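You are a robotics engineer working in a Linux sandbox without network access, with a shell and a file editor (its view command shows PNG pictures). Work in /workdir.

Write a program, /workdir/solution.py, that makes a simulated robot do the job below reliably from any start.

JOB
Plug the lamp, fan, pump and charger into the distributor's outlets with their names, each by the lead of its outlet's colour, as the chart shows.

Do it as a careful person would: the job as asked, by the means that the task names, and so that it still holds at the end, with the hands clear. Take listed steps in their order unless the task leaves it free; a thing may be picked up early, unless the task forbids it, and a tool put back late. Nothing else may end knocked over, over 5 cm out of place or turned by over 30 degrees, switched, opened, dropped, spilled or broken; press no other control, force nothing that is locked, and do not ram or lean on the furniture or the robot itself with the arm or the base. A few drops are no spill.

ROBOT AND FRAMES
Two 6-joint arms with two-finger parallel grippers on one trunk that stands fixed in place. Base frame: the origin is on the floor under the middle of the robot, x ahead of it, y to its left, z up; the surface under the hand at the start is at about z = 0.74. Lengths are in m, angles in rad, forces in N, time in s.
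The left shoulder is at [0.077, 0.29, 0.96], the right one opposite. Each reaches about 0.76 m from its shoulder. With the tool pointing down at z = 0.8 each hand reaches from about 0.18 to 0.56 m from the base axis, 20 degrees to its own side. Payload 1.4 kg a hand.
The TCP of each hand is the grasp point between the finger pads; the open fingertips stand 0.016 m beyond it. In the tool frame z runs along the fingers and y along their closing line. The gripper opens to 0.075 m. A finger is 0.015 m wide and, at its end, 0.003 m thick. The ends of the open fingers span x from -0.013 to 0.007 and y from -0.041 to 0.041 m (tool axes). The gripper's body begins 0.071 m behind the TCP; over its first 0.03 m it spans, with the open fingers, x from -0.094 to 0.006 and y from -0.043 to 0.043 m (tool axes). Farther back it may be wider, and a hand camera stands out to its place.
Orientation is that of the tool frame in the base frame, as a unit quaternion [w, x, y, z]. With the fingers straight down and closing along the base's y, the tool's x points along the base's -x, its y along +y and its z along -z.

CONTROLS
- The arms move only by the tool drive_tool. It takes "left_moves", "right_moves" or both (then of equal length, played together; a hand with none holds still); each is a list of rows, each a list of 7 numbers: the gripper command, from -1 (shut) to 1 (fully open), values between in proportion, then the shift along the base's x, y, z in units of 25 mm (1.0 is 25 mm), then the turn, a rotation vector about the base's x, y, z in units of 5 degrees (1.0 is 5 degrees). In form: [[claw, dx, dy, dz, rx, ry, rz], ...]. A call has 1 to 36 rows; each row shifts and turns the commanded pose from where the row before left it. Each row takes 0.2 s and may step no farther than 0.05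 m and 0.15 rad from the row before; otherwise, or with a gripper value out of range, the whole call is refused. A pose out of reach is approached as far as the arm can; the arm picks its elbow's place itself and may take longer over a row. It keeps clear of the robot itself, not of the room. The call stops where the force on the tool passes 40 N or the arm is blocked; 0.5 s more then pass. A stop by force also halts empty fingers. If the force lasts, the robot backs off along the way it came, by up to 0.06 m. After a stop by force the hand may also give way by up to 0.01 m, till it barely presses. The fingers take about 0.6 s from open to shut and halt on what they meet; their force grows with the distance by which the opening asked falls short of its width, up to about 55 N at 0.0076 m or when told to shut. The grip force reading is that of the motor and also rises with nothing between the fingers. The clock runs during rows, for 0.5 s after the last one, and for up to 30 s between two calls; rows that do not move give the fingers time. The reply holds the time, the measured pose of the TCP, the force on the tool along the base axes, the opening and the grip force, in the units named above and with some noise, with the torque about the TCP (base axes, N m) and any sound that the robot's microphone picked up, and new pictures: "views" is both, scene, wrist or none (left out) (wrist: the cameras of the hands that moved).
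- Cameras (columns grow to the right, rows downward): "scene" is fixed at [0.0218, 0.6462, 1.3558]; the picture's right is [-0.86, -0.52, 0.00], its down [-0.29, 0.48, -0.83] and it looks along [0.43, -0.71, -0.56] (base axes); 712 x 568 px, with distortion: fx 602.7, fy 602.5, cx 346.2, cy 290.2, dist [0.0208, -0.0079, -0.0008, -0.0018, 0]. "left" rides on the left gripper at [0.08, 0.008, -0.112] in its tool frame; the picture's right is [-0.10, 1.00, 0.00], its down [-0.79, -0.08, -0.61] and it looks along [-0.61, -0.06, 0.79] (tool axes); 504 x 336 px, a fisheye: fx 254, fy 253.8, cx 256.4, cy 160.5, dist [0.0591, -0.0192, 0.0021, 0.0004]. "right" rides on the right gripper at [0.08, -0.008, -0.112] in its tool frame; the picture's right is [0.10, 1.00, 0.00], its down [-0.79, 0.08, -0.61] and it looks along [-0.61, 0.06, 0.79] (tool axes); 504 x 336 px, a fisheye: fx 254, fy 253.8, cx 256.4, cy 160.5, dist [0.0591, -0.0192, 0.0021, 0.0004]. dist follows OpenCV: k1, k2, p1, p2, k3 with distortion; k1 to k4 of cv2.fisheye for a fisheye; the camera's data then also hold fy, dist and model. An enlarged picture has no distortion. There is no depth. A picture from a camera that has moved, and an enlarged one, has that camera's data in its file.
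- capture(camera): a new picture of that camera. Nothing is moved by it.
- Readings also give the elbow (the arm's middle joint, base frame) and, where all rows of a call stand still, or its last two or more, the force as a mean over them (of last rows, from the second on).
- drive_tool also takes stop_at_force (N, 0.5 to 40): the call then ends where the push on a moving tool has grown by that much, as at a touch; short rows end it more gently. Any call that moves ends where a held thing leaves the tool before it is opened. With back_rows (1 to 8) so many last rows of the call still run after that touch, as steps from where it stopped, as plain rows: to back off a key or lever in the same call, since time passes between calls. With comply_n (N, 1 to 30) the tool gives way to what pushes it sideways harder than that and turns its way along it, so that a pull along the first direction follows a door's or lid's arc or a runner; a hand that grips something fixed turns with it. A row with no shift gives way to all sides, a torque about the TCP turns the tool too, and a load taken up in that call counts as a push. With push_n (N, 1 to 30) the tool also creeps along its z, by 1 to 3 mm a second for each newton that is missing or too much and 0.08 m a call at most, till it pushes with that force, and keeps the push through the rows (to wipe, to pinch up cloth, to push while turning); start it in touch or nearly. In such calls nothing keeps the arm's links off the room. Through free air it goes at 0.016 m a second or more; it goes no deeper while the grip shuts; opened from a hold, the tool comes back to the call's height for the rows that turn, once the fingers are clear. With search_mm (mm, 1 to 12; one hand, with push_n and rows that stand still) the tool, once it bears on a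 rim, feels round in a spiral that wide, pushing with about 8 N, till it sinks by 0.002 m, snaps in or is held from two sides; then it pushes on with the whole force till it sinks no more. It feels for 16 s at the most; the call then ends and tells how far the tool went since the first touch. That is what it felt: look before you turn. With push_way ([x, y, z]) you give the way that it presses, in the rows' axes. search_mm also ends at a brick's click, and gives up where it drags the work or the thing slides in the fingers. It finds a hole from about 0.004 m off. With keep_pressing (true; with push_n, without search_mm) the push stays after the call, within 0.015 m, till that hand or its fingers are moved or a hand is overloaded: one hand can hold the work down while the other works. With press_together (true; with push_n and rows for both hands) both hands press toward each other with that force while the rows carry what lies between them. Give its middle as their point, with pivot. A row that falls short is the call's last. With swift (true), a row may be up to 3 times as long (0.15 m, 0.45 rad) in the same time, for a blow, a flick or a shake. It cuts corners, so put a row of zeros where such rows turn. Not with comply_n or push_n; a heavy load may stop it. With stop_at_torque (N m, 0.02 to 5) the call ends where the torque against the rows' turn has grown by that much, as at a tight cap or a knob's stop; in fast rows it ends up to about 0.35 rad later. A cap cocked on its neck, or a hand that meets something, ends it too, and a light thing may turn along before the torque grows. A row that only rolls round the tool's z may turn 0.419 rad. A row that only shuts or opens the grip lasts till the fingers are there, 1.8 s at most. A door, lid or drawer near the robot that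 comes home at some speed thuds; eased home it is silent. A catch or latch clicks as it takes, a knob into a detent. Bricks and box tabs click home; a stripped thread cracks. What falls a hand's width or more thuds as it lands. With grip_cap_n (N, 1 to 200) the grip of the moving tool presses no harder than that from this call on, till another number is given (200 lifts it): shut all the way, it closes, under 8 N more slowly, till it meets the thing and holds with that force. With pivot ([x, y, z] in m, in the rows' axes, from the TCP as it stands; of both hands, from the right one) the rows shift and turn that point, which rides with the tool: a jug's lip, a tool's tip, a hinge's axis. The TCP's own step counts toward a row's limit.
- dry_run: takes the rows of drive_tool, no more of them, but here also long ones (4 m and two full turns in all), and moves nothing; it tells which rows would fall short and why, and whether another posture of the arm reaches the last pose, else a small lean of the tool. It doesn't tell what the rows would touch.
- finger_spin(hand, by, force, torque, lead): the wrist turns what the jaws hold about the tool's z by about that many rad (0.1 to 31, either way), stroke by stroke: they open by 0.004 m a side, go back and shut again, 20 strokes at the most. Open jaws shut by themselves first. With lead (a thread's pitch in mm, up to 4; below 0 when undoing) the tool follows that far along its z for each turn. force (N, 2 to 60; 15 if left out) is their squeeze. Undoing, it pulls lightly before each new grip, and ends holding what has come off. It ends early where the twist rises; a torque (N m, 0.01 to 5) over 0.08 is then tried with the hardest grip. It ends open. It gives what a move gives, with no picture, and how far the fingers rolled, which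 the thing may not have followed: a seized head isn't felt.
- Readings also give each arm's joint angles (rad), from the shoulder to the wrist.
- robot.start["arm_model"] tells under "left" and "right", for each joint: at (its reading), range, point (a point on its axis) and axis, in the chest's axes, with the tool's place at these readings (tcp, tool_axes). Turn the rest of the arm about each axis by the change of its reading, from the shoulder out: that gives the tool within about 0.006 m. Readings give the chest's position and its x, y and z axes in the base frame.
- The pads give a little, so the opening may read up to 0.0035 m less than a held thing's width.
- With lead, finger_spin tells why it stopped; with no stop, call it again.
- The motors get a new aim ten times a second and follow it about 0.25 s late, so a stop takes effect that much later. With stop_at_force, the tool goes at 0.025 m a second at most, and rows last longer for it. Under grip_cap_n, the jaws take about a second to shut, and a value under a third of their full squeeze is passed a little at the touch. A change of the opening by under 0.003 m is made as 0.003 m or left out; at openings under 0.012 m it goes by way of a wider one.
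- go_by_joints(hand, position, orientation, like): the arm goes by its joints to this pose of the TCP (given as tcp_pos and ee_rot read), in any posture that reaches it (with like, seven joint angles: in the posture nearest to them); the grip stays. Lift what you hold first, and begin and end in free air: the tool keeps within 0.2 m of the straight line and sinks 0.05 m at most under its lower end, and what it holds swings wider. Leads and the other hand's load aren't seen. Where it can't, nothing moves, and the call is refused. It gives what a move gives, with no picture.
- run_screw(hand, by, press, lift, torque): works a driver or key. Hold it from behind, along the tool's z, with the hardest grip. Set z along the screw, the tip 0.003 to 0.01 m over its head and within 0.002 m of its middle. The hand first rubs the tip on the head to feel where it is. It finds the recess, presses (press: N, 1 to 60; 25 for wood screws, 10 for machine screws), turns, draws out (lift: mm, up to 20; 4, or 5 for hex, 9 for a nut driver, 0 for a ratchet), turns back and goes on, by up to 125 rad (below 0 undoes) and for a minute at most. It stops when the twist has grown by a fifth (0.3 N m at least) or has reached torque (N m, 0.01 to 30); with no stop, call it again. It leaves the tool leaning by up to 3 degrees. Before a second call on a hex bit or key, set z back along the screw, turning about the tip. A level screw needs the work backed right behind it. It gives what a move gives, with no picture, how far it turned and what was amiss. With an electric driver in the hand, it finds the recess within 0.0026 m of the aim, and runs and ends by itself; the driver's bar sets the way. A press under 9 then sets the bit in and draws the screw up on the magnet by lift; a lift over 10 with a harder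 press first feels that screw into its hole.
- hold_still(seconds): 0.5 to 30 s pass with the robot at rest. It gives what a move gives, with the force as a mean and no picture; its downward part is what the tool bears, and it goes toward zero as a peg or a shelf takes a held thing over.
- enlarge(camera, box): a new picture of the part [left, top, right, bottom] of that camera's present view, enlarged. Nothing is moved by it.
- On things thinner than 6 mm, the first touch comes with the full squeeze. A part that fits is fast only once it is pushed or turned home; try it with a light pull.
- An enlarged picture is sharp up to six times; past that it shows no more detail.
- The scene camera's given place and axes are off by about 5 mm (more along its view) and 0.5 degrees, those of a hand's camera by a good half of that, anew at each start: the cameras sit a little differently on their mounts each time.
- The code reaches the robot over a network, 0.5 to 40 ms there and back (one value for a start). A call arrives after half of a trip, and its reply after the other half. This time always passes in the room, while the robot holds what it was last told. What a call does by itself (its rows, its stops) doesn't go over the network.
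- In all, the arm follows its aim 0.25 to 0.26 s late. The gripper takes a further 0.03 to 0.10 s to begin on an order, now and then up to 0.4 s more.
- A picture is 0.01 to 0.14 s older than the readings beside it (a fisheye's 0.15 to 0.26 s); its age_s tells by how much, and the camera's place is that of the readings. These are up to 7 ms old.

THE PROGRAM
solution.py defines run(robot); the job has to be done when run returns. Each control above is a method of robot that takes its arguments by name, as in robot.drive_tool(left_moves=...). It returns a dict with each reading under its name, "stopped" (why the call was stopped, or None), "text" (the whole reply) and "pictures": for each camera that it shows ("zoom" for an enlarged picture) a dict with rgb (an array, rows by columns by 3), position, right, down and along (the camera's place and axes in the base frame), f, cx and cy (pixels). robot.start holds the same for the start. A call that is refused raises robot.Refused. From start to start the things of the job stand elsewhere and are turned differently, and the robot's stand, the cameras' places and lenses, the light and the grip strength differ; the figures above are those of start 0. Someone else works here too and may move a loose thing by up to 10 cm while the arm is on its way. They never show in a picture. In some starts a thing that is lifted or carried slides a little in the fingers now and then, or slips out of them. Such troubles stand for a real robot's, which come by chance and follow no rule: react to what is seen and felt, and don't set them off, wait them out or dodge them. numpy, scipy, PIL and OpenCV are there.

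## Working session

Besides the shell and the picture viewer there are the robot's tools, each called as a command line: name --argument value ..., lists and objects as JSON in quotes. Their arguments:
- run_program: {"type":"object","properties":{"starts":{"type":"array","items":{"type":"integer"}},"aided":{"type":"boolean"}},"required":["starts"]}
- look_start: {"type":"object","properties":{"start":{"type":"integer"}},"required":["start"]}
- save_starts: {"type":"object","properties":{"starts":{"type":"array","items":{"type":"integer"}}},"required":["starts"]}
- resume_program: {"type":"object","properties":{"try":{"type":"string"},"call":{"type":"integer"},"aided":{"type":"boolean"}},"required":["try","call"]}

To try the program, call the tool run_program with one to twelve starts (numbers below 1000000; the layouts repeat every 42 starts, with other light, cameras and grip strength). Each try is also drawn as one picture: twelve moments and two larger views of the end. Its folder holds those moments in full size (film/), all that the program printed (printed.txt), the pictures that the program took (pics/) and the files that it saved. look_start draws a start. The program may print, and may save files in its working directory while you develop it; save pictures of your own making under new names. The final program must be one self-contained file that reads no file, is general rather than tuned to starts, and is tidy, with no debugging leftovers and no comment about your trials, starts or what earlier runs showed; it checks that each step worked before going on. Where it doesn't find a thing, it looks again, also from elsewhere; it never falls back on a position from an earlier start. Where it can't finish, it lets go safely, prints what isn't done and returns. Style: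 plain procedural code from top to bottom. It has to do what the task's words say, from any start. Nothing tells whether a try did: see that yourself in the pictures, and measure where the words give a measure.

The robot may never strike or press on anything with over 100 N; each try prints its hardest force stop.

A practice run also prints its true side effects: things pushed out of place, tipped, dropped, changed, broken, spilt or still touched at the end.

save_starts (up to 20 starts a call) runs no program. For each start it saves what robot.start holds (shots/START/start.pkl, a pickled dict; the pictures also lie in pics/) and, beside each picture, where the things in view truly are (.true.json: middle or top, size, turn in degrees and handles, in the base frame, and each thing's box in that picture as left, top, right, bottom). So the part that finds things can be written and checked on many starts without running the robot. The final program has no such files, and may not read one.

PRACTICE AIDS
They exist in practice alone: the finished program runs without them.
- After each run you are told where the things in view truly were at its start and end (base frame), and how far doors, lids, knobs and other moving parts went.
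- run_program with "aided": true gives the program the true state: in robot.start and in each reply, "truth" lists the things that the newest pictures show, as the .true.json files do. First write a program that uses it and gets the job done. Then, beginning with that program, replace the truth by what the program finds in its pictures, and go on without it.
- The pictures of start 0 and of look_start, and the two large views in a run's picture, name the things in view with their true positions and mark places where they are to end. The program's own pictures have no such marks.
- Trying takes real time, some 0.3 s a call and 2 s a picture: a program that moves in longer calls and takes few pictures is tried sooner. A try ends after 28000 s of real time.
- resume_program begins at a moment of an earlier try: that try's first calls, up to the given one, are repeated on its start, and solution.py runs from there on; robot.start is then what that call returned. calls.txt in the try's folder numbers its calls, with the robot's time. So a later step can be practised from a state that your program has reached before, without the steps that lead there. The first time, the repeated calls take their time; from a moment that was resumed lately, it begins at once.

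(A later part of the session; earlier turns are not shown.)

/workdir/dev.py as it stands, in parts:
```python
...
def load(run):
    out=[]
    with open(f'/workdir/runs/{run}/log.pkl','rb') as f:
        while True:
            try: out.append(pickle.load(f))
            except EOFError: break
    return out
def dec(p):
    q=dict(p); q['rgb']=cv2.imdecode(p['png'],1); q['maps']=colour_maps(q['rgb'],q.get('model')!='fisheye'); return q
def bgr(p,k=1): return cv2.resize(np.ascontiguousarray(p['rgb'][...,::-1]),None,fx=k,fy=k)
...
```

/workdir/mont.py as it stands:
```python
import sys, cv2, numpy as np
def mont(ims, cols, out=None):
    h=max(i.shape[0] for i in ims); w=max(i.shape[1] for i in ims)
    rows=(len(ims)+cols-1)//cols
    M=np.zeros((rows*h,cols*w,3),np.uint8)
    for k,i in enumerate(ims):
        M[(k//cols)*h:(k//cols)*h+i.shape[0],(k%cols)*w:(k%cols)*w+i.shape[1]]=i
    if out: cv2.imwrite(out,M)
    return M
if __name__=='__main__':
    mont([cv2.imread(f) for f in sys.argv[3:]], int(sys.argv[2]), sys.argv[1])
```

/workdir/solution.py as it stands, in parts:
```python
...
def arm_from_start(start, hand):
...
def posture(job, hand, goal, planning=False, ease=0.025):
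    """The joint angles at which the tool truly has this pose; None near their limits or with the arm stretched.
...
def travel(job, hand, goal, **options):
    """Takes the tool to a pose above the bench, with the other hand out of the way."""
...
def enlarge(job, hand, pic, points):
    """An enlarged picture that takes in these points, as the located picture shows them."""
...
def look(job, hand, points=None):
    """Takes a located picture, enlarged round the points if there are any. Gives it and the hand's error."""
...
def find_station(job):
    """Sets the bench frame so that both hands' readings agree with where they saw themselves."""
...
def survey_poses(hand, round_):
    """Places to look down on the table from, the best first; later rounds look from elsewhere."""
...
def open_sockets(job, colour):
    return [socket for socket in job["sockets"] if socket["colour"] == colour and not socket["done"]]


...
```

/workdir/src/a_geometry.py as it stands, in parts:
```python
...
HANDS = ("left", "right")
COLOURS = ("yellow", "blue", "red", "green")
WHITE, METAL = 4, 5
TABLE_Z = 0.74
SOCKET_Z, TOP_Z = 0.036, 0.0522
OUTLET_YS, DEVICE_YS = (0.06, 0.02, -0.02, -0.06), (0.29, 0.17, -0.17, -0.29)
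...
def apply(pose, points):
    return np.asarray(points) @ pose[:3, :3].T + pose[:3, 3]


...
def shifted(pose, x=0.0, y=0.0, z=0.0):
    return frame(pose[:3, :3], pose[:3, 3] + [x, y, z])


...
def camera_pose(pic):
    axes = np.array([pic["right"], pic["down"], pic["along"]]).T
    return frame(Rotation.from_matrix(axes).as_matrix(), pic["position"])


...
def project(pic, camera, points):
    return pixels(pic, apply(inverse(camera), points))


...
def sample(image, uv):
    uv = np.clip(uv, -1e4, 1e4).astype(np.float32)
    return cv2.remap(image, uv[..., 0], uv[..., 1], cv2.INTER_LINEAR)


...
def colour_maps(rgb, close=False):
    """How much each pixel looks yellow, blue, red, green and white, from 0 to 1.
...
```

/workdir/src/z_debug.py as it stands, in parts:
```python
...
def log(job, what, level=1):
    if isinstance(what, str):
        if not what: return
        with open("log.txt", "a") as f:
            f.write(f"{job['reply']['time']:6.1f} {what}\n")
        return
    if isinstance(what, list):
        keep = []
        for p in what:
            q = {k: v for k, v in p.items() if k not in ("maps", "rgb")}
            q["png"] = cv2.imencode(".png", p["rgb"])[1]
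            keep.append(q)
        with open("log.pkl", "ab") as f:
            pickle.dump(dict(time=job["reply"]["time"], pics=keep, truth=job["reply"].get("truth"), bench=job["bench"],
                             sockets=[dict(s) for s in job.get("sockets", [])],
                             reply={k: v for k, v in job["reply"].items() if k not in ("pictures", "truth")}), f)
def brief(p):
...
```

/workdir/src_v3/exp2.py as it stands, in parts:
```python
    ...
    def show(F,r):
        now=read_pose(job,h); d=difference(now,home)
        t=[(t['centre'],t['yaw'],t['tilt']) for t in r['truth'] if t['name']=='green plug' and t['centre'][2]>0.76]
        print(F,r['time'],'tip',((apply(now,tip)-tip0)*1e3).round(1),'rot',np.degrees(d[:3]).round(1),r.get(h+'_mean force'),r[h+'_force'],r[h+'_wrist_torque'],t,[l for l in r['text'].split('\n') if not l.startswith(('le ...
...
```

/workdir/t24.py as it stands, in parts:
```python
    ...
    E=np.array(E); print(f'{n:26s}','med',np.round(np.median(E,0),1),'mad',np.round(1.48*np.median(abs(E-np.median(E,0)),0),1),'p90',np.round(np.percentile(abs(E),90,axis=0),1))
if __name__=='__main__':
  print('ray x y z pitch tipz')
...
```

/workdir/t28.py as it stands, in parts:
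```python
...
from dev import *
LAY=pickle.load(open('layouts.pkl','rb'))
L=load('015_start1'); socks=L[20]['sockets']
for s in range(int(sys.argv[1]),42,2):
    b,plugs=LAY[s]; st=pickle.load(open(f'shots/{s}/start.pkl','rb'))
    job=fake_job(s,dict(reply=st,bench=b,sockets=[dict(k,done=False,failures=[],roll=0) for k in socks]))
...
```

View /workdir/v/a.png

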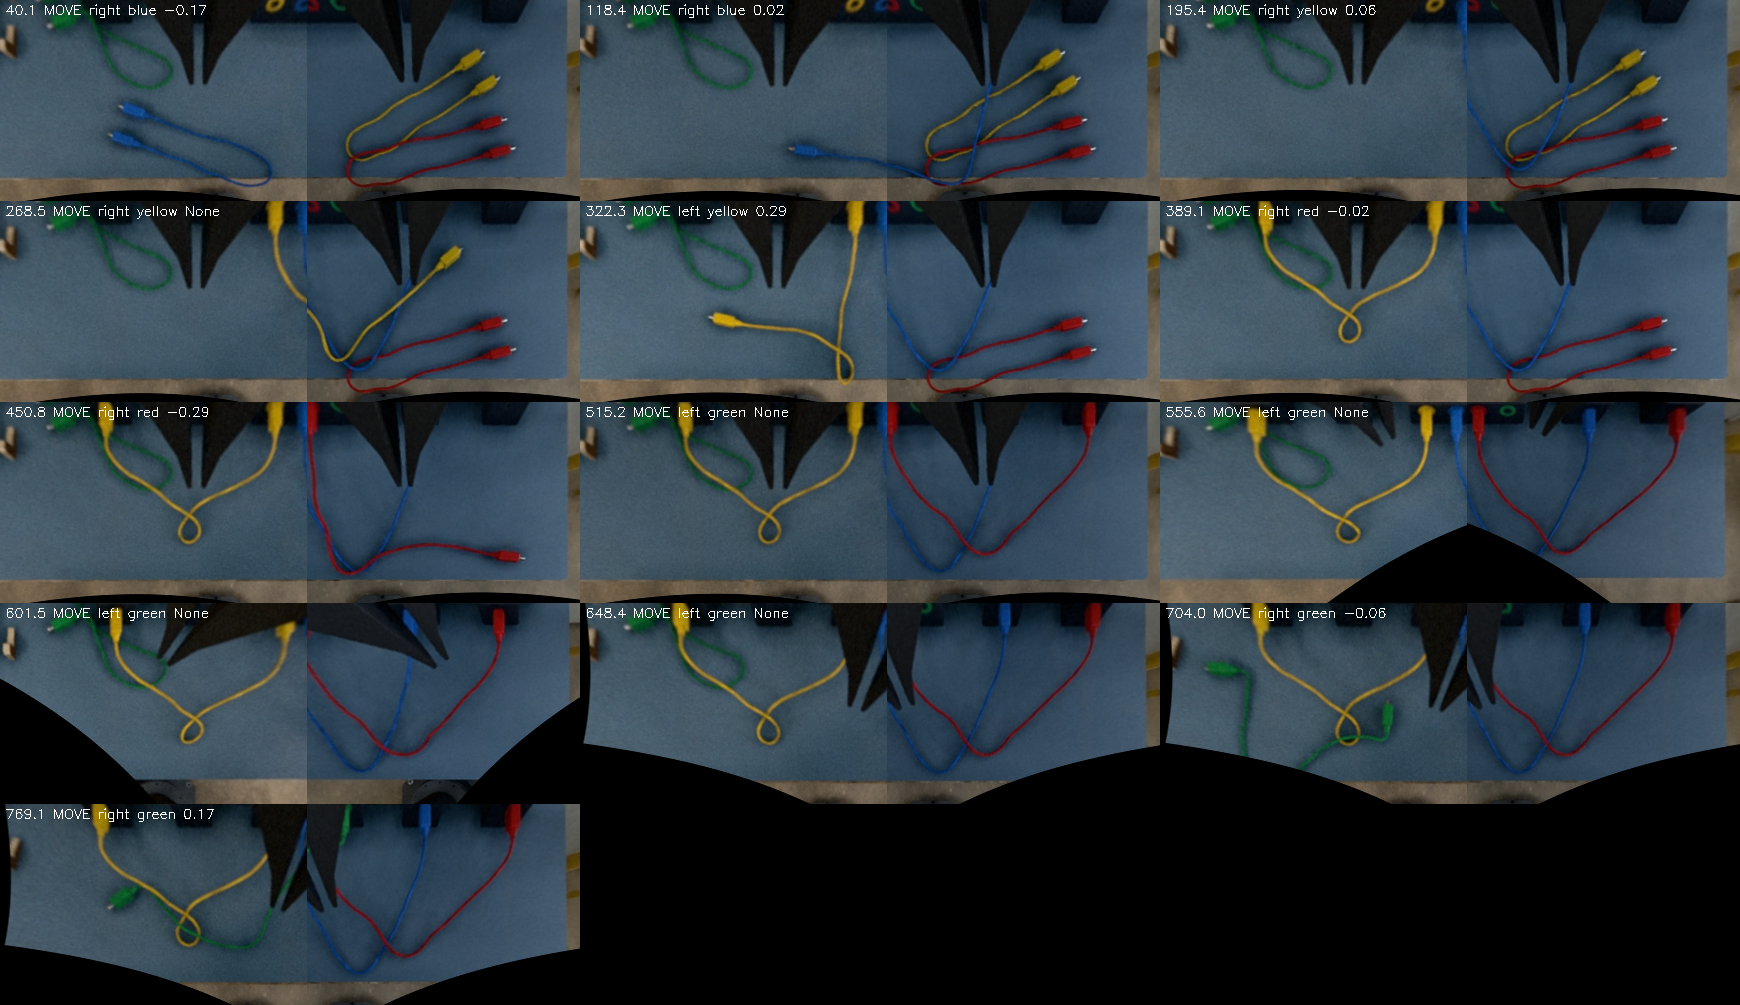

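View /workdir/v/b.png

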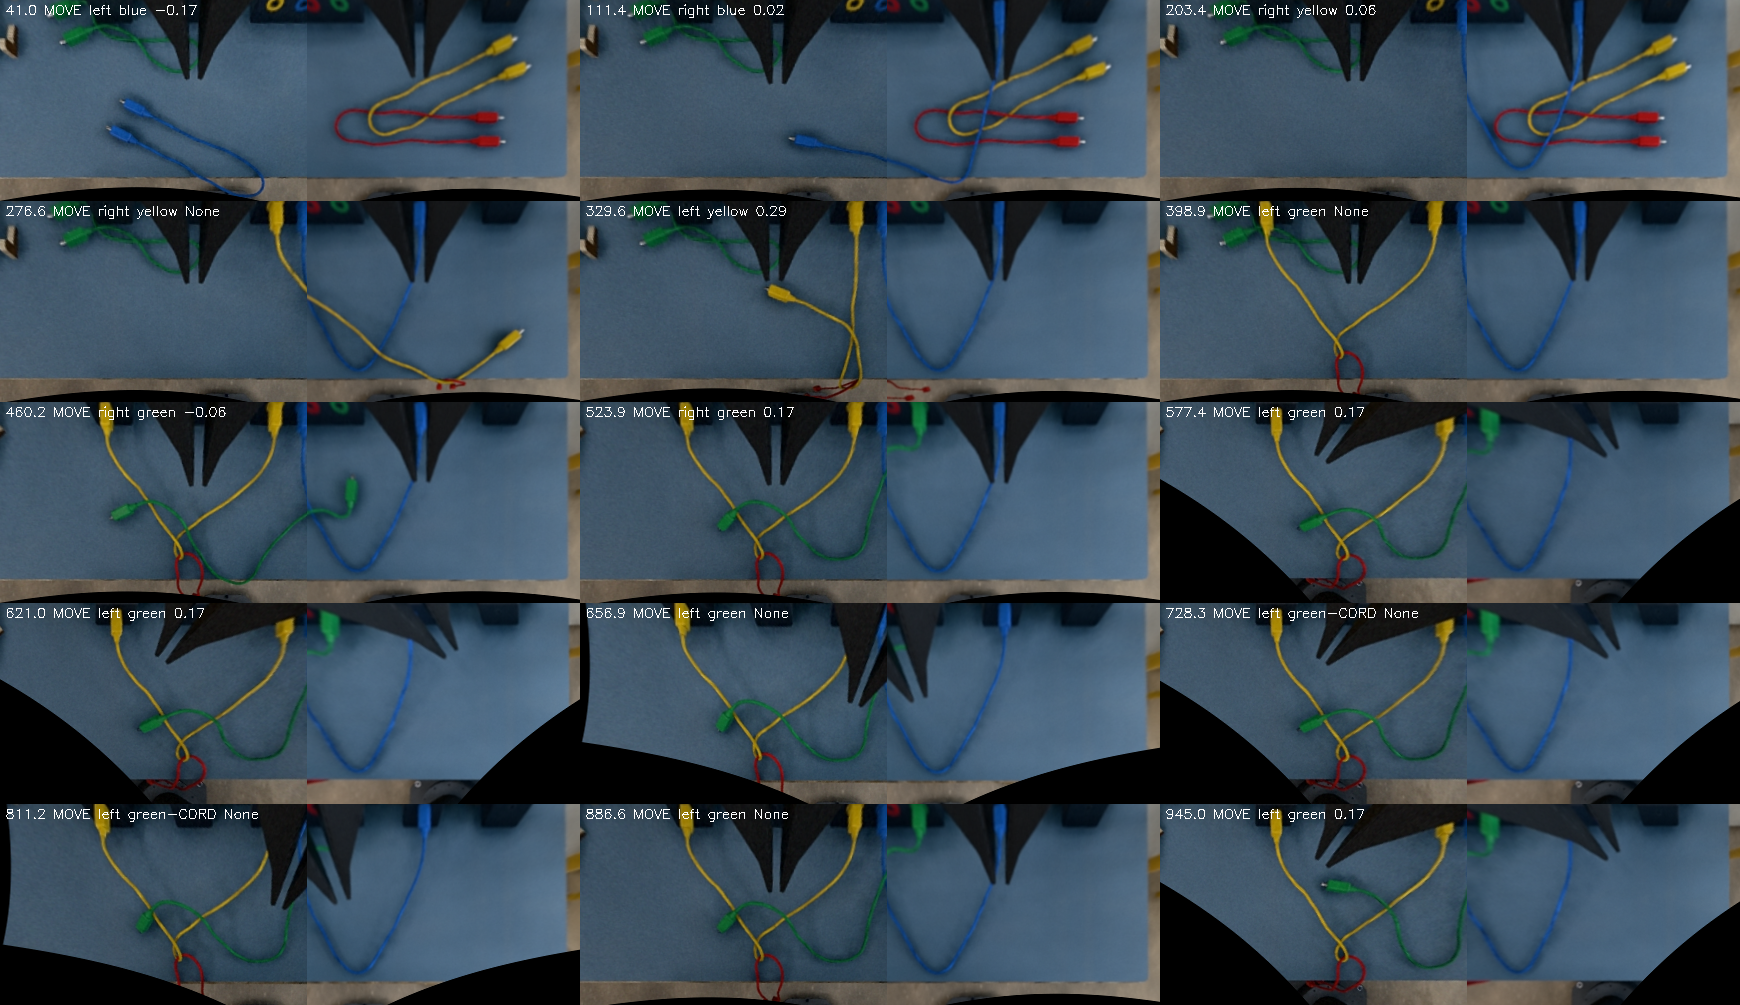

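View /workdir/v/h.png

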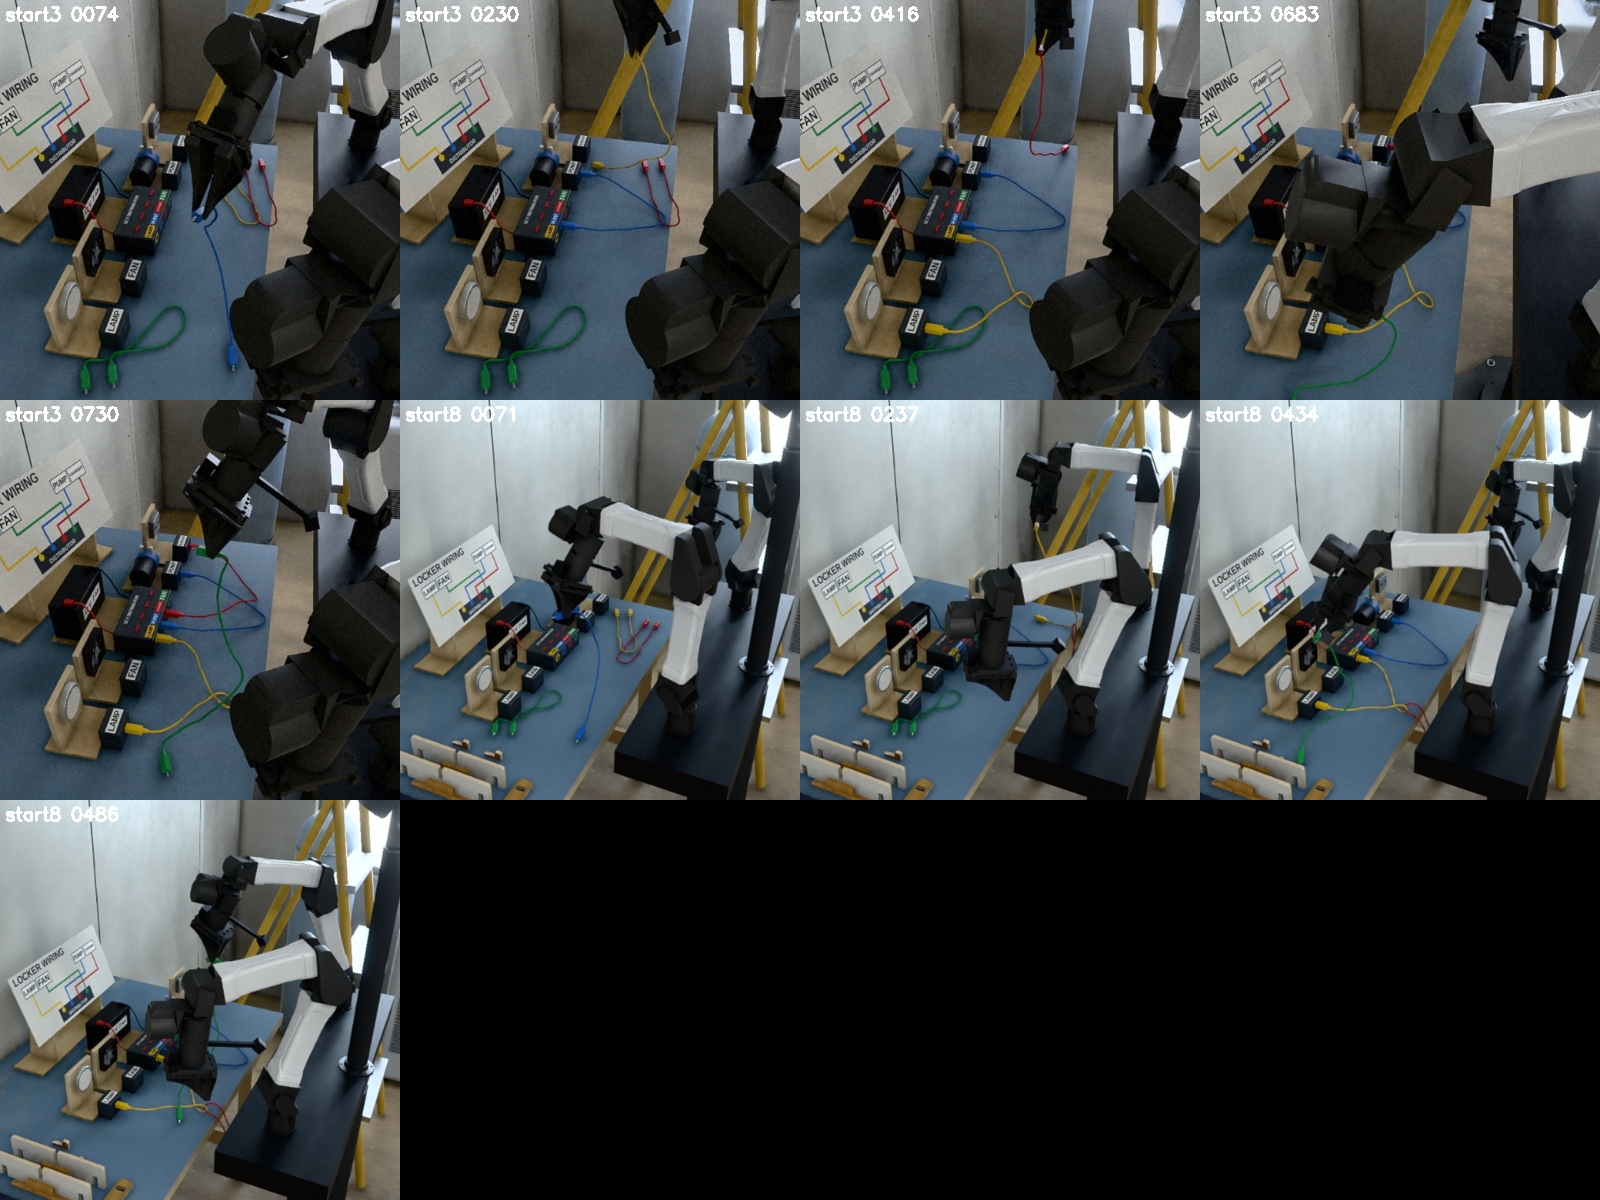

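```bash
cd /workdir && cat > t30.py <<'E'
from dev import *
LAY=pickle.load(open('layouts.pkl','rb')); ims=[]
for s in range(42):
    b,plugs=LAY[s]; st=pickle.load(open(f'shots/{s}/start.pkl','rb'))
    cell=0.003
    xs,ys=np.meshgrid(np.arange(0.1,-0.27,-cell),np.arange(0.48,-0.41,-cell),indexing='ij')
    im=np.full(xs.shape+(3,),60,np.uint8)
    px=lambda P:np.stack([(0.48-P[:,1])/cell,(0.1-P[:,0])/cell],1).astype(np.int32)
    cv2.rectangle(im,tuple(px(np.array([[0.1,0.09]]))[0]),tuple(px(np.array([[0,-0.09]]))[0]),(0,0,0),-1)
    for y in DEVICE_YS: cv2.rectangle(im,tuple(px(np.array([[0.1,y+.027]]))[0]),tuple(px(np.array([[0,y-.027]]))[0]),(0,0,0),-1)
    cv2.polylines(im,[px(np.array([[-.235,.5],[-.235,-.39],[.1,-.39]]))],False,(200,200,200))
    for c,col in zip(COLOURS,((0,220,255),(255,120,0),(0,0,255),(0,200,0))):
        Q=[P for n,P in plugs if n==c]
        if len(Q)==2:
            pts=np.array([apply(Q[0],[0,0,0]),apply(Q[0],[-.205,0,0]),(apply(Q[0],[-.228,0,0])+apply(Q[1],[-.228,0,0]))/2,apply(Q[1],[-.205,0,0]),apply(Q[1],[0,0,0])])
            cv2.polylines(im,[px(pts)],False,col,1)
        for P in Q: cv2.polylines(im,[px(apply(P,[[-.016,0,0],[.016,0,0]]))],False,col,4)
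    cv2.putText(im,str(s),(3,14),0,0.5,(255,255,255),1); ims.append(im)
mont(ims,6,'v/a.png')
E
rm -f v/*.png; python3 t30.py
```

```text
(no output)
```

View /workdir/v/a.png

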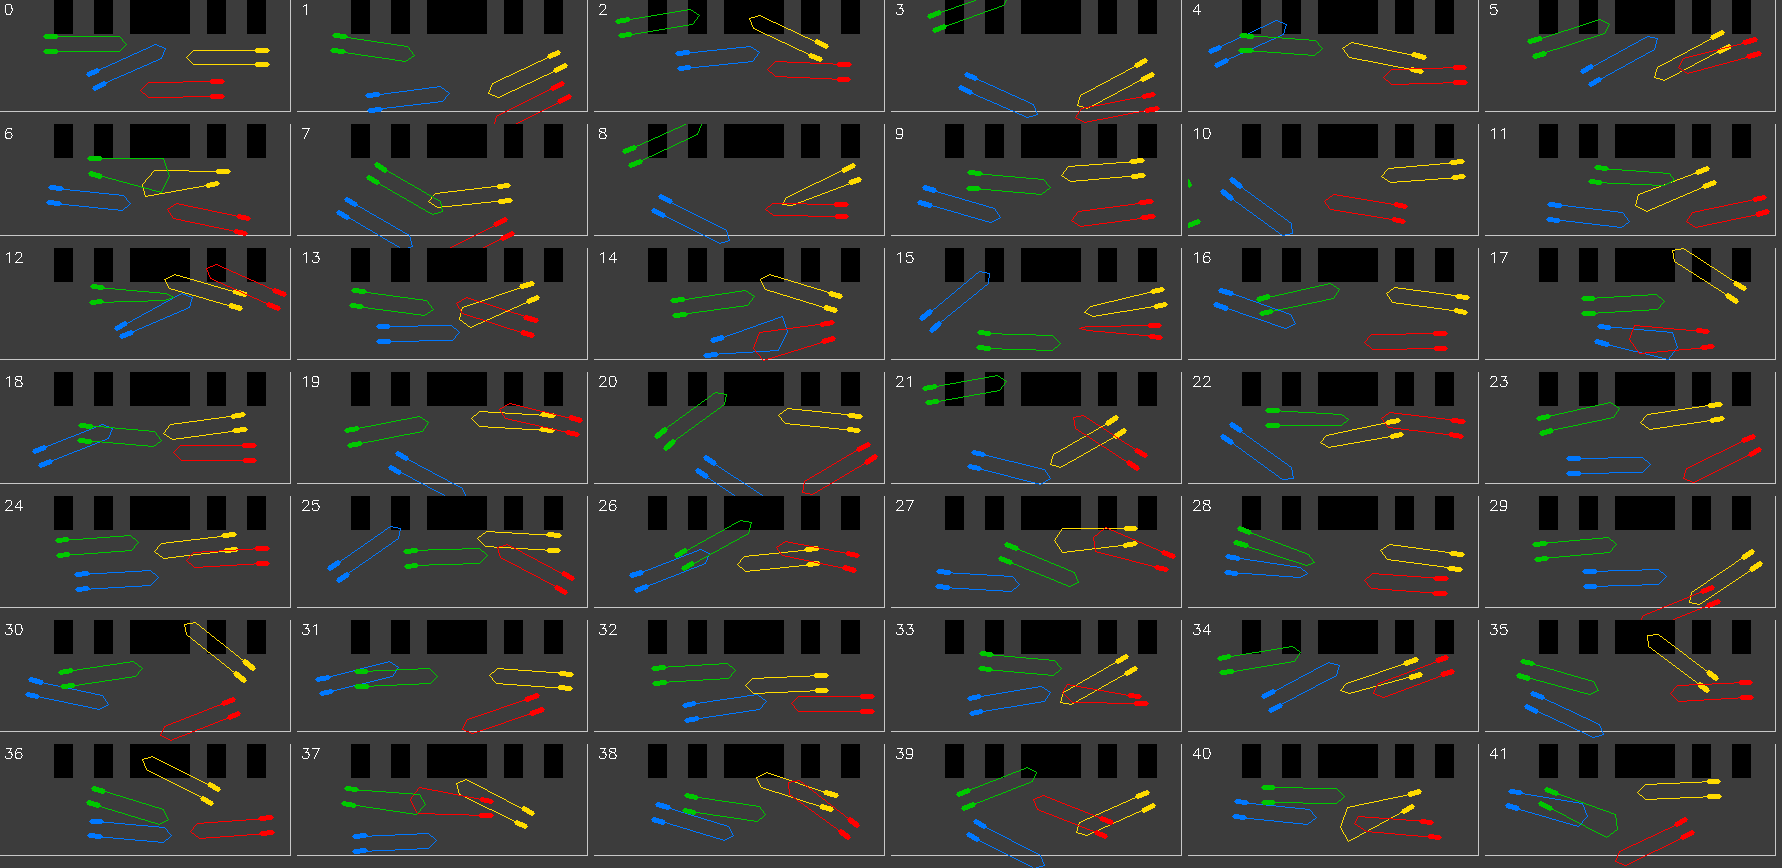

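```bash
cd /workdir && cat > t31.py <<'E'
import sys
from dev import *
LAY=pickle.load(open('layouts.pkl','rb')); ims=[]
for a in sys.argv[1:]:
    s=int(a[:-1]); hand={'l':'left','r':'right','s':'scene'}[a[-1]]
    b,plugs=LAY[s]; st=pickle.load(open(f'shots/{s}/start.pkl','rb')); p=st['pictures'][hand]
    cell=0.0008; y0=0.36 if hand=='left' else 0.06
    xs,ys=np.meshgrid(np.arange(0.03,-0.25,-cell),np.arange(y0,y0-0.44,-cell),indexing='ij')
    im=sample(bgr(p),project(p,b@camera_pose(p),np.stack([xs,ys,np.full_like(xs,0.004)],-1)))
    cv2.putText(im,a,(3,14),0,0.5,(255,255,255),1); ims.append(im)
mont(ims,3,'v/a.png')
E
python3 t31.py 5r 13r 21r 33r 39r 38r 27r 34r 4l 41l 18l 31l
```

```text
(no output)
```

View /workdir/v/a.png

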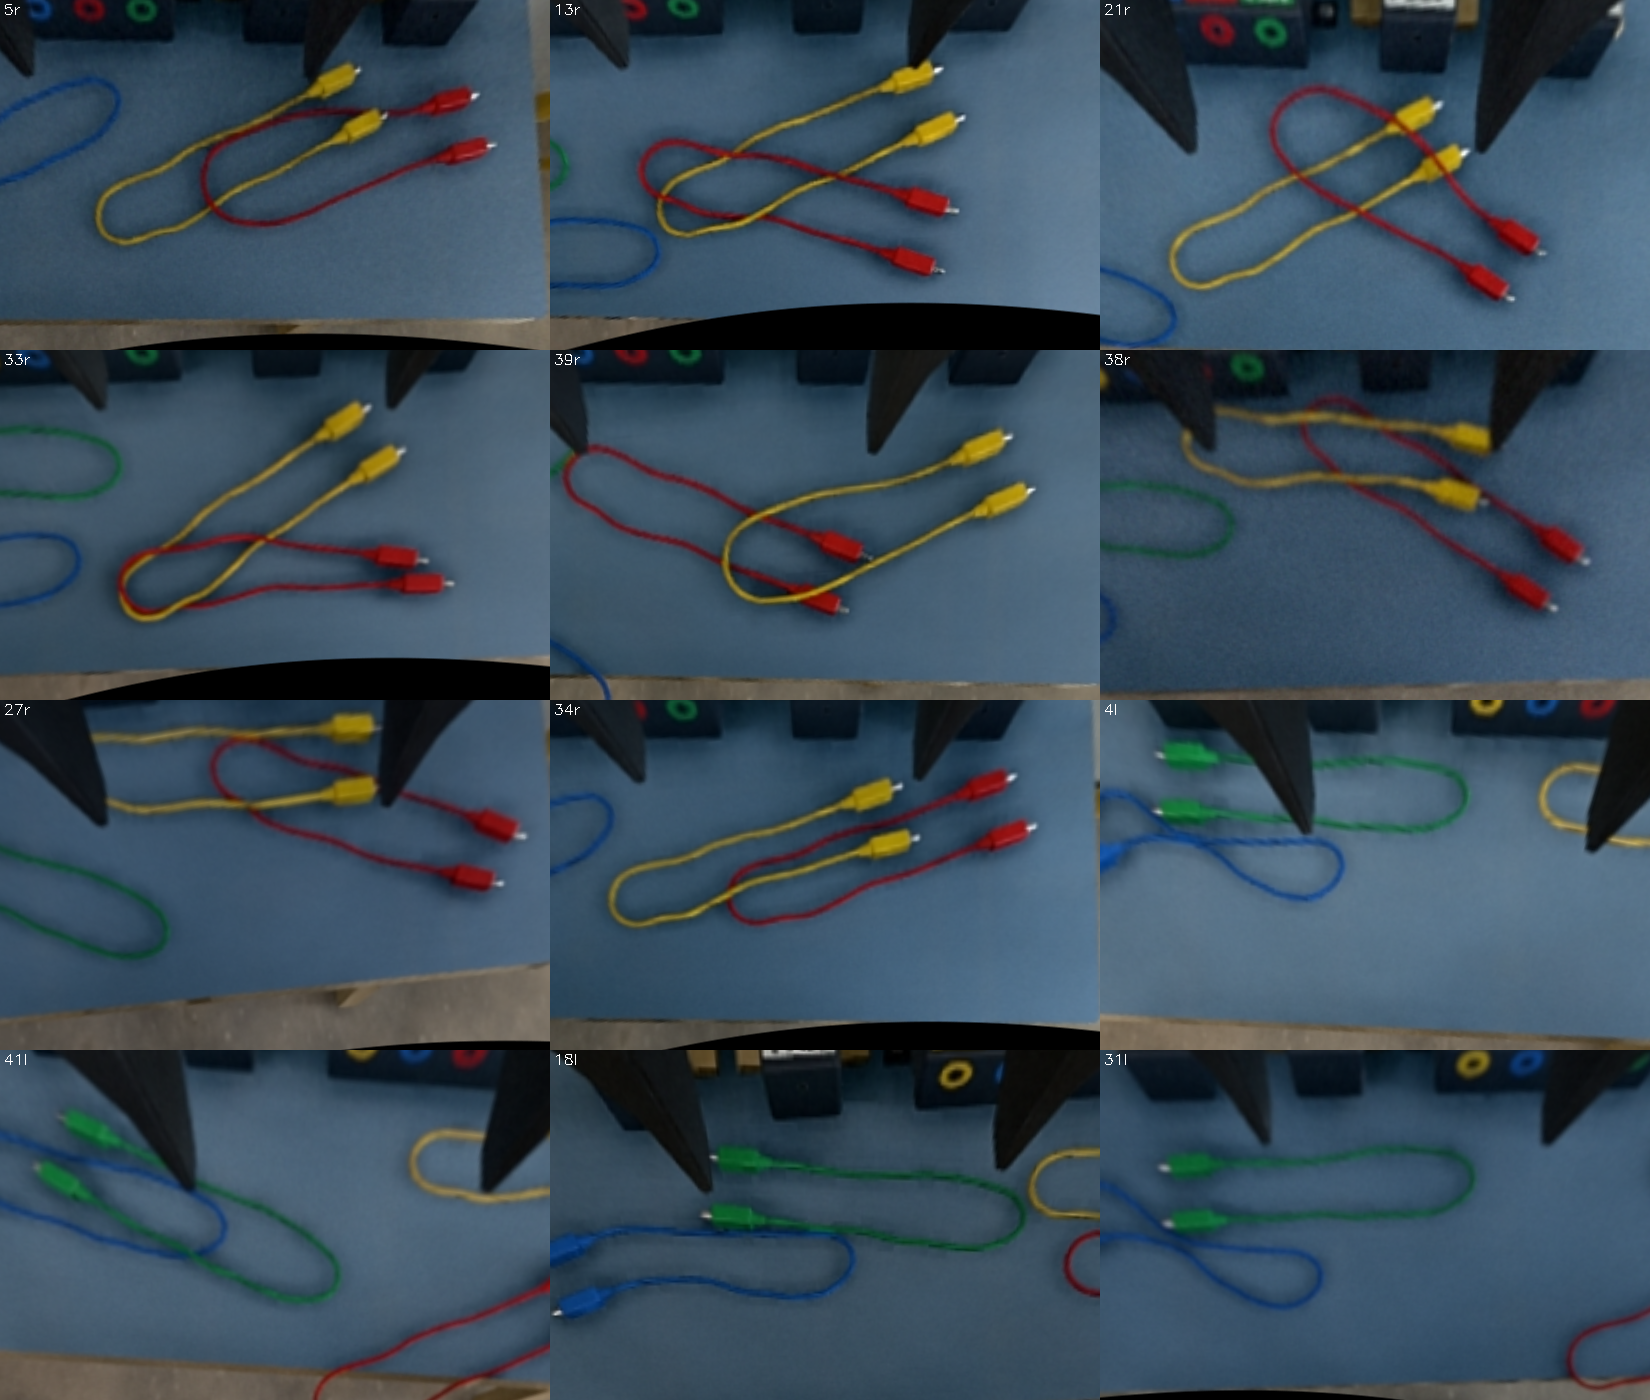

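```bash
cd /workdir && cat > t32.py <<'E'
import sys
from dev import *
def plan_of(pic, cell):
    xs, ys = np.meshgrid(np.arange(-0.235, 0.0, cell), np.arange(-0.39, 0.43, cell), indexing="ij")
    places = np.stack([xs, ys, np.full_like(xs, 0.004)], -1)
    return places, sample(np.ascontiguousarray(pic["maps"][..., :4]), project(pic, pic["camera"], places))
def crossings(pic, top, under, plan, places):
    cell=0.001
    a, b = plan[..., top], plan[..., under]
    near = cv2.dilate(b, np.ones((25, 25)))
    at = np.argwhere((a > 0.5) & (a > b+0.2) & (near > 0.5) & (cv2.dilate(a, np.ones((3,3)))>=0)).astype(np.float32)[:, ::-1]
    if not len(at): return []
    score = np.zeros(len(at))
    steps = np.arange(1, 25)
    for angle in np.arange(24) * np.pi / 24:
        way = np.array([np.cos(angle), np.sin(angle)])
        sides = []
        for sign in (-1, 1):
            uv = at[:, None] + sign * steps[None, :, None] * way
            own, other = sample(np.ascontiguousarray(a), uv), sample(np.ascontiguousarray(b), uv)
            unbroken = np.minimum.accumulate(np.minimum(own + other, 1) , 1) > 0.15
            run = np.lib.stride_tricks.sliding_window_view(other, 9, 1).min(2)
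            sides.append((run * unbroken[:, :16]).max(1))
        score = np.maximum(score, np.minimum(*sides))
    out=[]
    while score.max()>0.4:
        i=score.argmax(); out.append((at[i],score[i])); score[np.linalg.norm(at-at[i],axis=1)<14]=0
    return out
if __name__=='__main__':
  LAY=pickle.load(open('layouts.pkl','rb')); ims=[]
  for a in sys.argv[1:]:
    if '_' in a:
        run,t=a.split(':'); e=min(load(run),key=lambda e:abs(e['time']-float(t))); p=dec(e['pics'][0]); y0=0.4 if p['camera'][1,3]>0 else 0.06
    else:
        s=int(a[:-1]); hand={'l':'left','r':'right','s':'scene'}[a[-1]]
        b,plugs=LAY[s]; st=pickle.load(open(f'shots/{s}/start.pkl','rb')); p=st['pictures'][hand]
        p=dict(p,maps=colour_maps(p['rgb']),camera=b@camera_pose(p)); y0=0.4 if hand=='left' else 0.06
    cell=0.0008
    xs,ys=np.meshgrid(np.arange(0.03,-0.25,-cell),np.arange(y0,y0-0.44,-cell),indexing='ij')
    im=sample(bgr(p),project(p,p['camera'],np.stack([xs,ys,np.full_like(xs,0.004)],-1)))
    t0=time.time(); places,plan=plan_of(p,0.001)
    for top,under in itertools.permutations(range(4),2):
        for uv,sc in crossings(p,top,under,plan,places):
            P=places[int(uv[1]),int(uv[0])]; c=(int((y0-P[1])/cell),int((0.03-P[0])/cell))
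            cv2.circle(im,c,14,((0,255,255),(255,160,0),(80,80,255),(0,255,0))[top],1); cv2.putText(im,f'{sc:.1f}',(c[0]-10,c[1]+28),0,0.4,(255,255,255))
    cv2.putText(im,a+f' {time.time()-t0:.1f}s',(3,14),0,0.5,(255,255,255),1); ims.append(im)
  mont(ims,3,'v/a.png')
E
python3 t32.py 5r 13r 21r 33r 39r 38r 27r 34r 41l 18l 021_start8:41 021_start3:195.4
```

```text
(no output)
```

View /workdir/v/a.png

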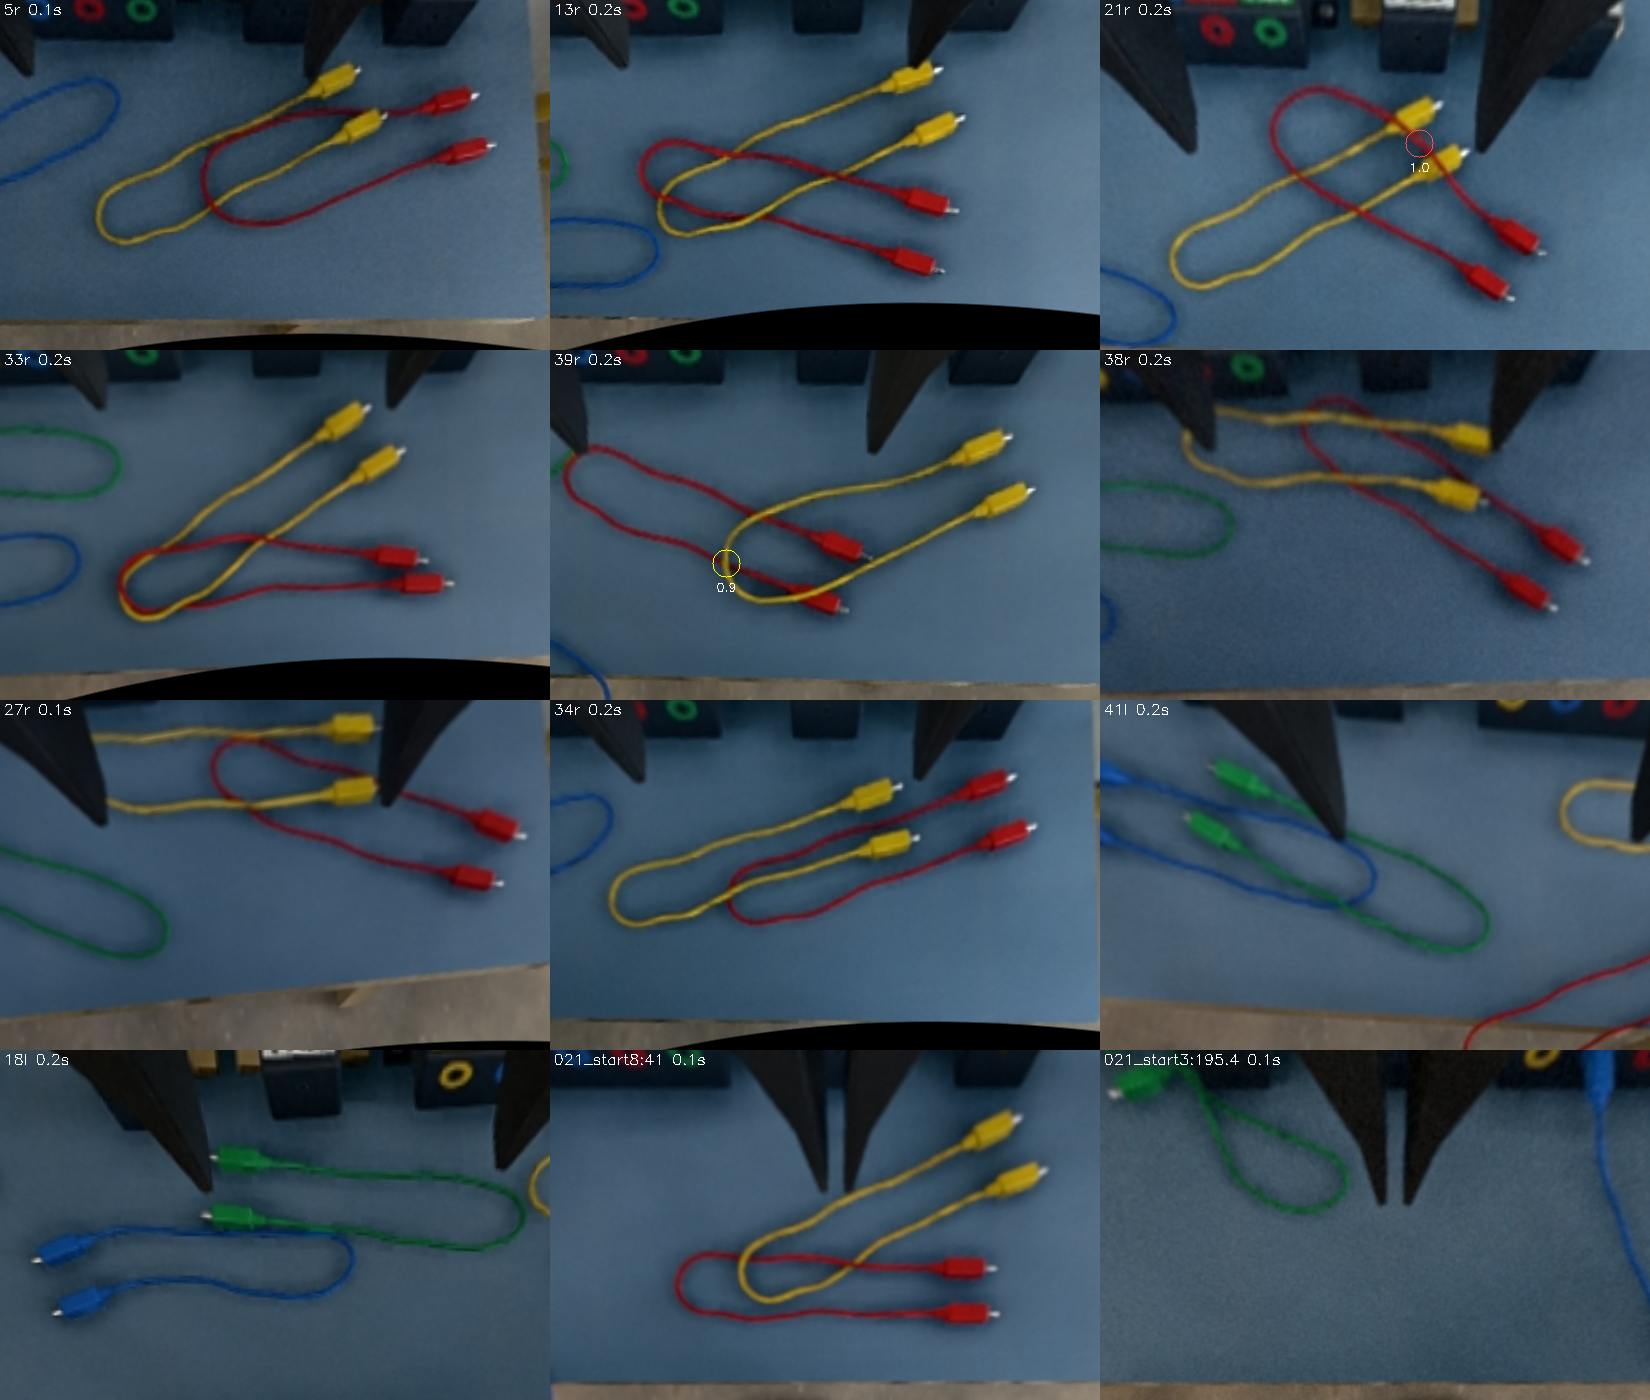

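```bash
cd /workdir && cat > src/e_zcross.py <<'E'
def plan_of(pic, region, cell):
    """Places on the table within (least x, most x, least y, most y), and the colours of leads that they show."""
    xs, ys = np.meshgrid(np.arange(*region[:2], cell), np.arange(*region[2:], cell), indexing="ij")
    places = np.stack([xs, ys, np.full_like(xs, 0.004)], -1)
    return places, sample(np.ascontiguousarray(pic["maps"][..., :4]), project(pic, pic["camera"], places))


def contacts(job, hand, pic):
    """The places on this hand's side of the table where two loose leads touch."""
    places, plan = plan_of(pic, (TABLE_EDGE, 0, *sorted(job[hand]["side"] * np.array([0, 0.42]))), 0.002)
    loose = [colour for colour in range(4) if len(open_sockets(job, colour)) == 2]
    return places[(cv2.dilate(plan, np.ones((5, 5)))[..., loose] > 0.4).sum(2) > 1]


E
sed -i 's/^TABLE_Z = 0.74/TABLE_Z, TABLE_EDGE = 0.74, -0.235/' src/a_geometry.py
cat src/[a-h]_*.py src/z_debug.py > solution.py && cat >> solution.py <<'E'

def run(robot):
    job = {"robot": robot, "reply": robot.start, "bench": shifted(np.eye(4), -1, 0, -TABLE_Z),
           "sockets": [], "misses": [], "close_ups": [], "setbacks": 0}
    job.update({hand: arm_from_start(robot.start, hand) for hand in HANDS})
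    find_station(job)
    job["sockets"] = [{"colour": c, "y": 0, "done": False} for c in (0, 0, 1, 1, 2, 2, 3, 3)]
    for hand in sorted(HANDS, key=lambda h: job[h]["parked"]):
        poses = [pose for pose in survey_poses(hand, 0) if posture(job, hand, pose, True) is not None]
        travel(job, hand, poses[0], views="wrist")
        pic = look(job, hand)[0]
        places = contacts(job, hand, pic)
        while len(places):
            near = np.linalg.norm(places - places[places[:, 1].argmin()], axis=1) < 0.09
            zoom = enlarge(job, hand, pic, np.r_[places[near] + [0.02, 0.02, 0], places[near] - [0.02, 0.02, 0]])
            zoom["places"] = places[near]
            log(job, [zoom])
            places = places[~near]
E
```

```text
(no output)
```

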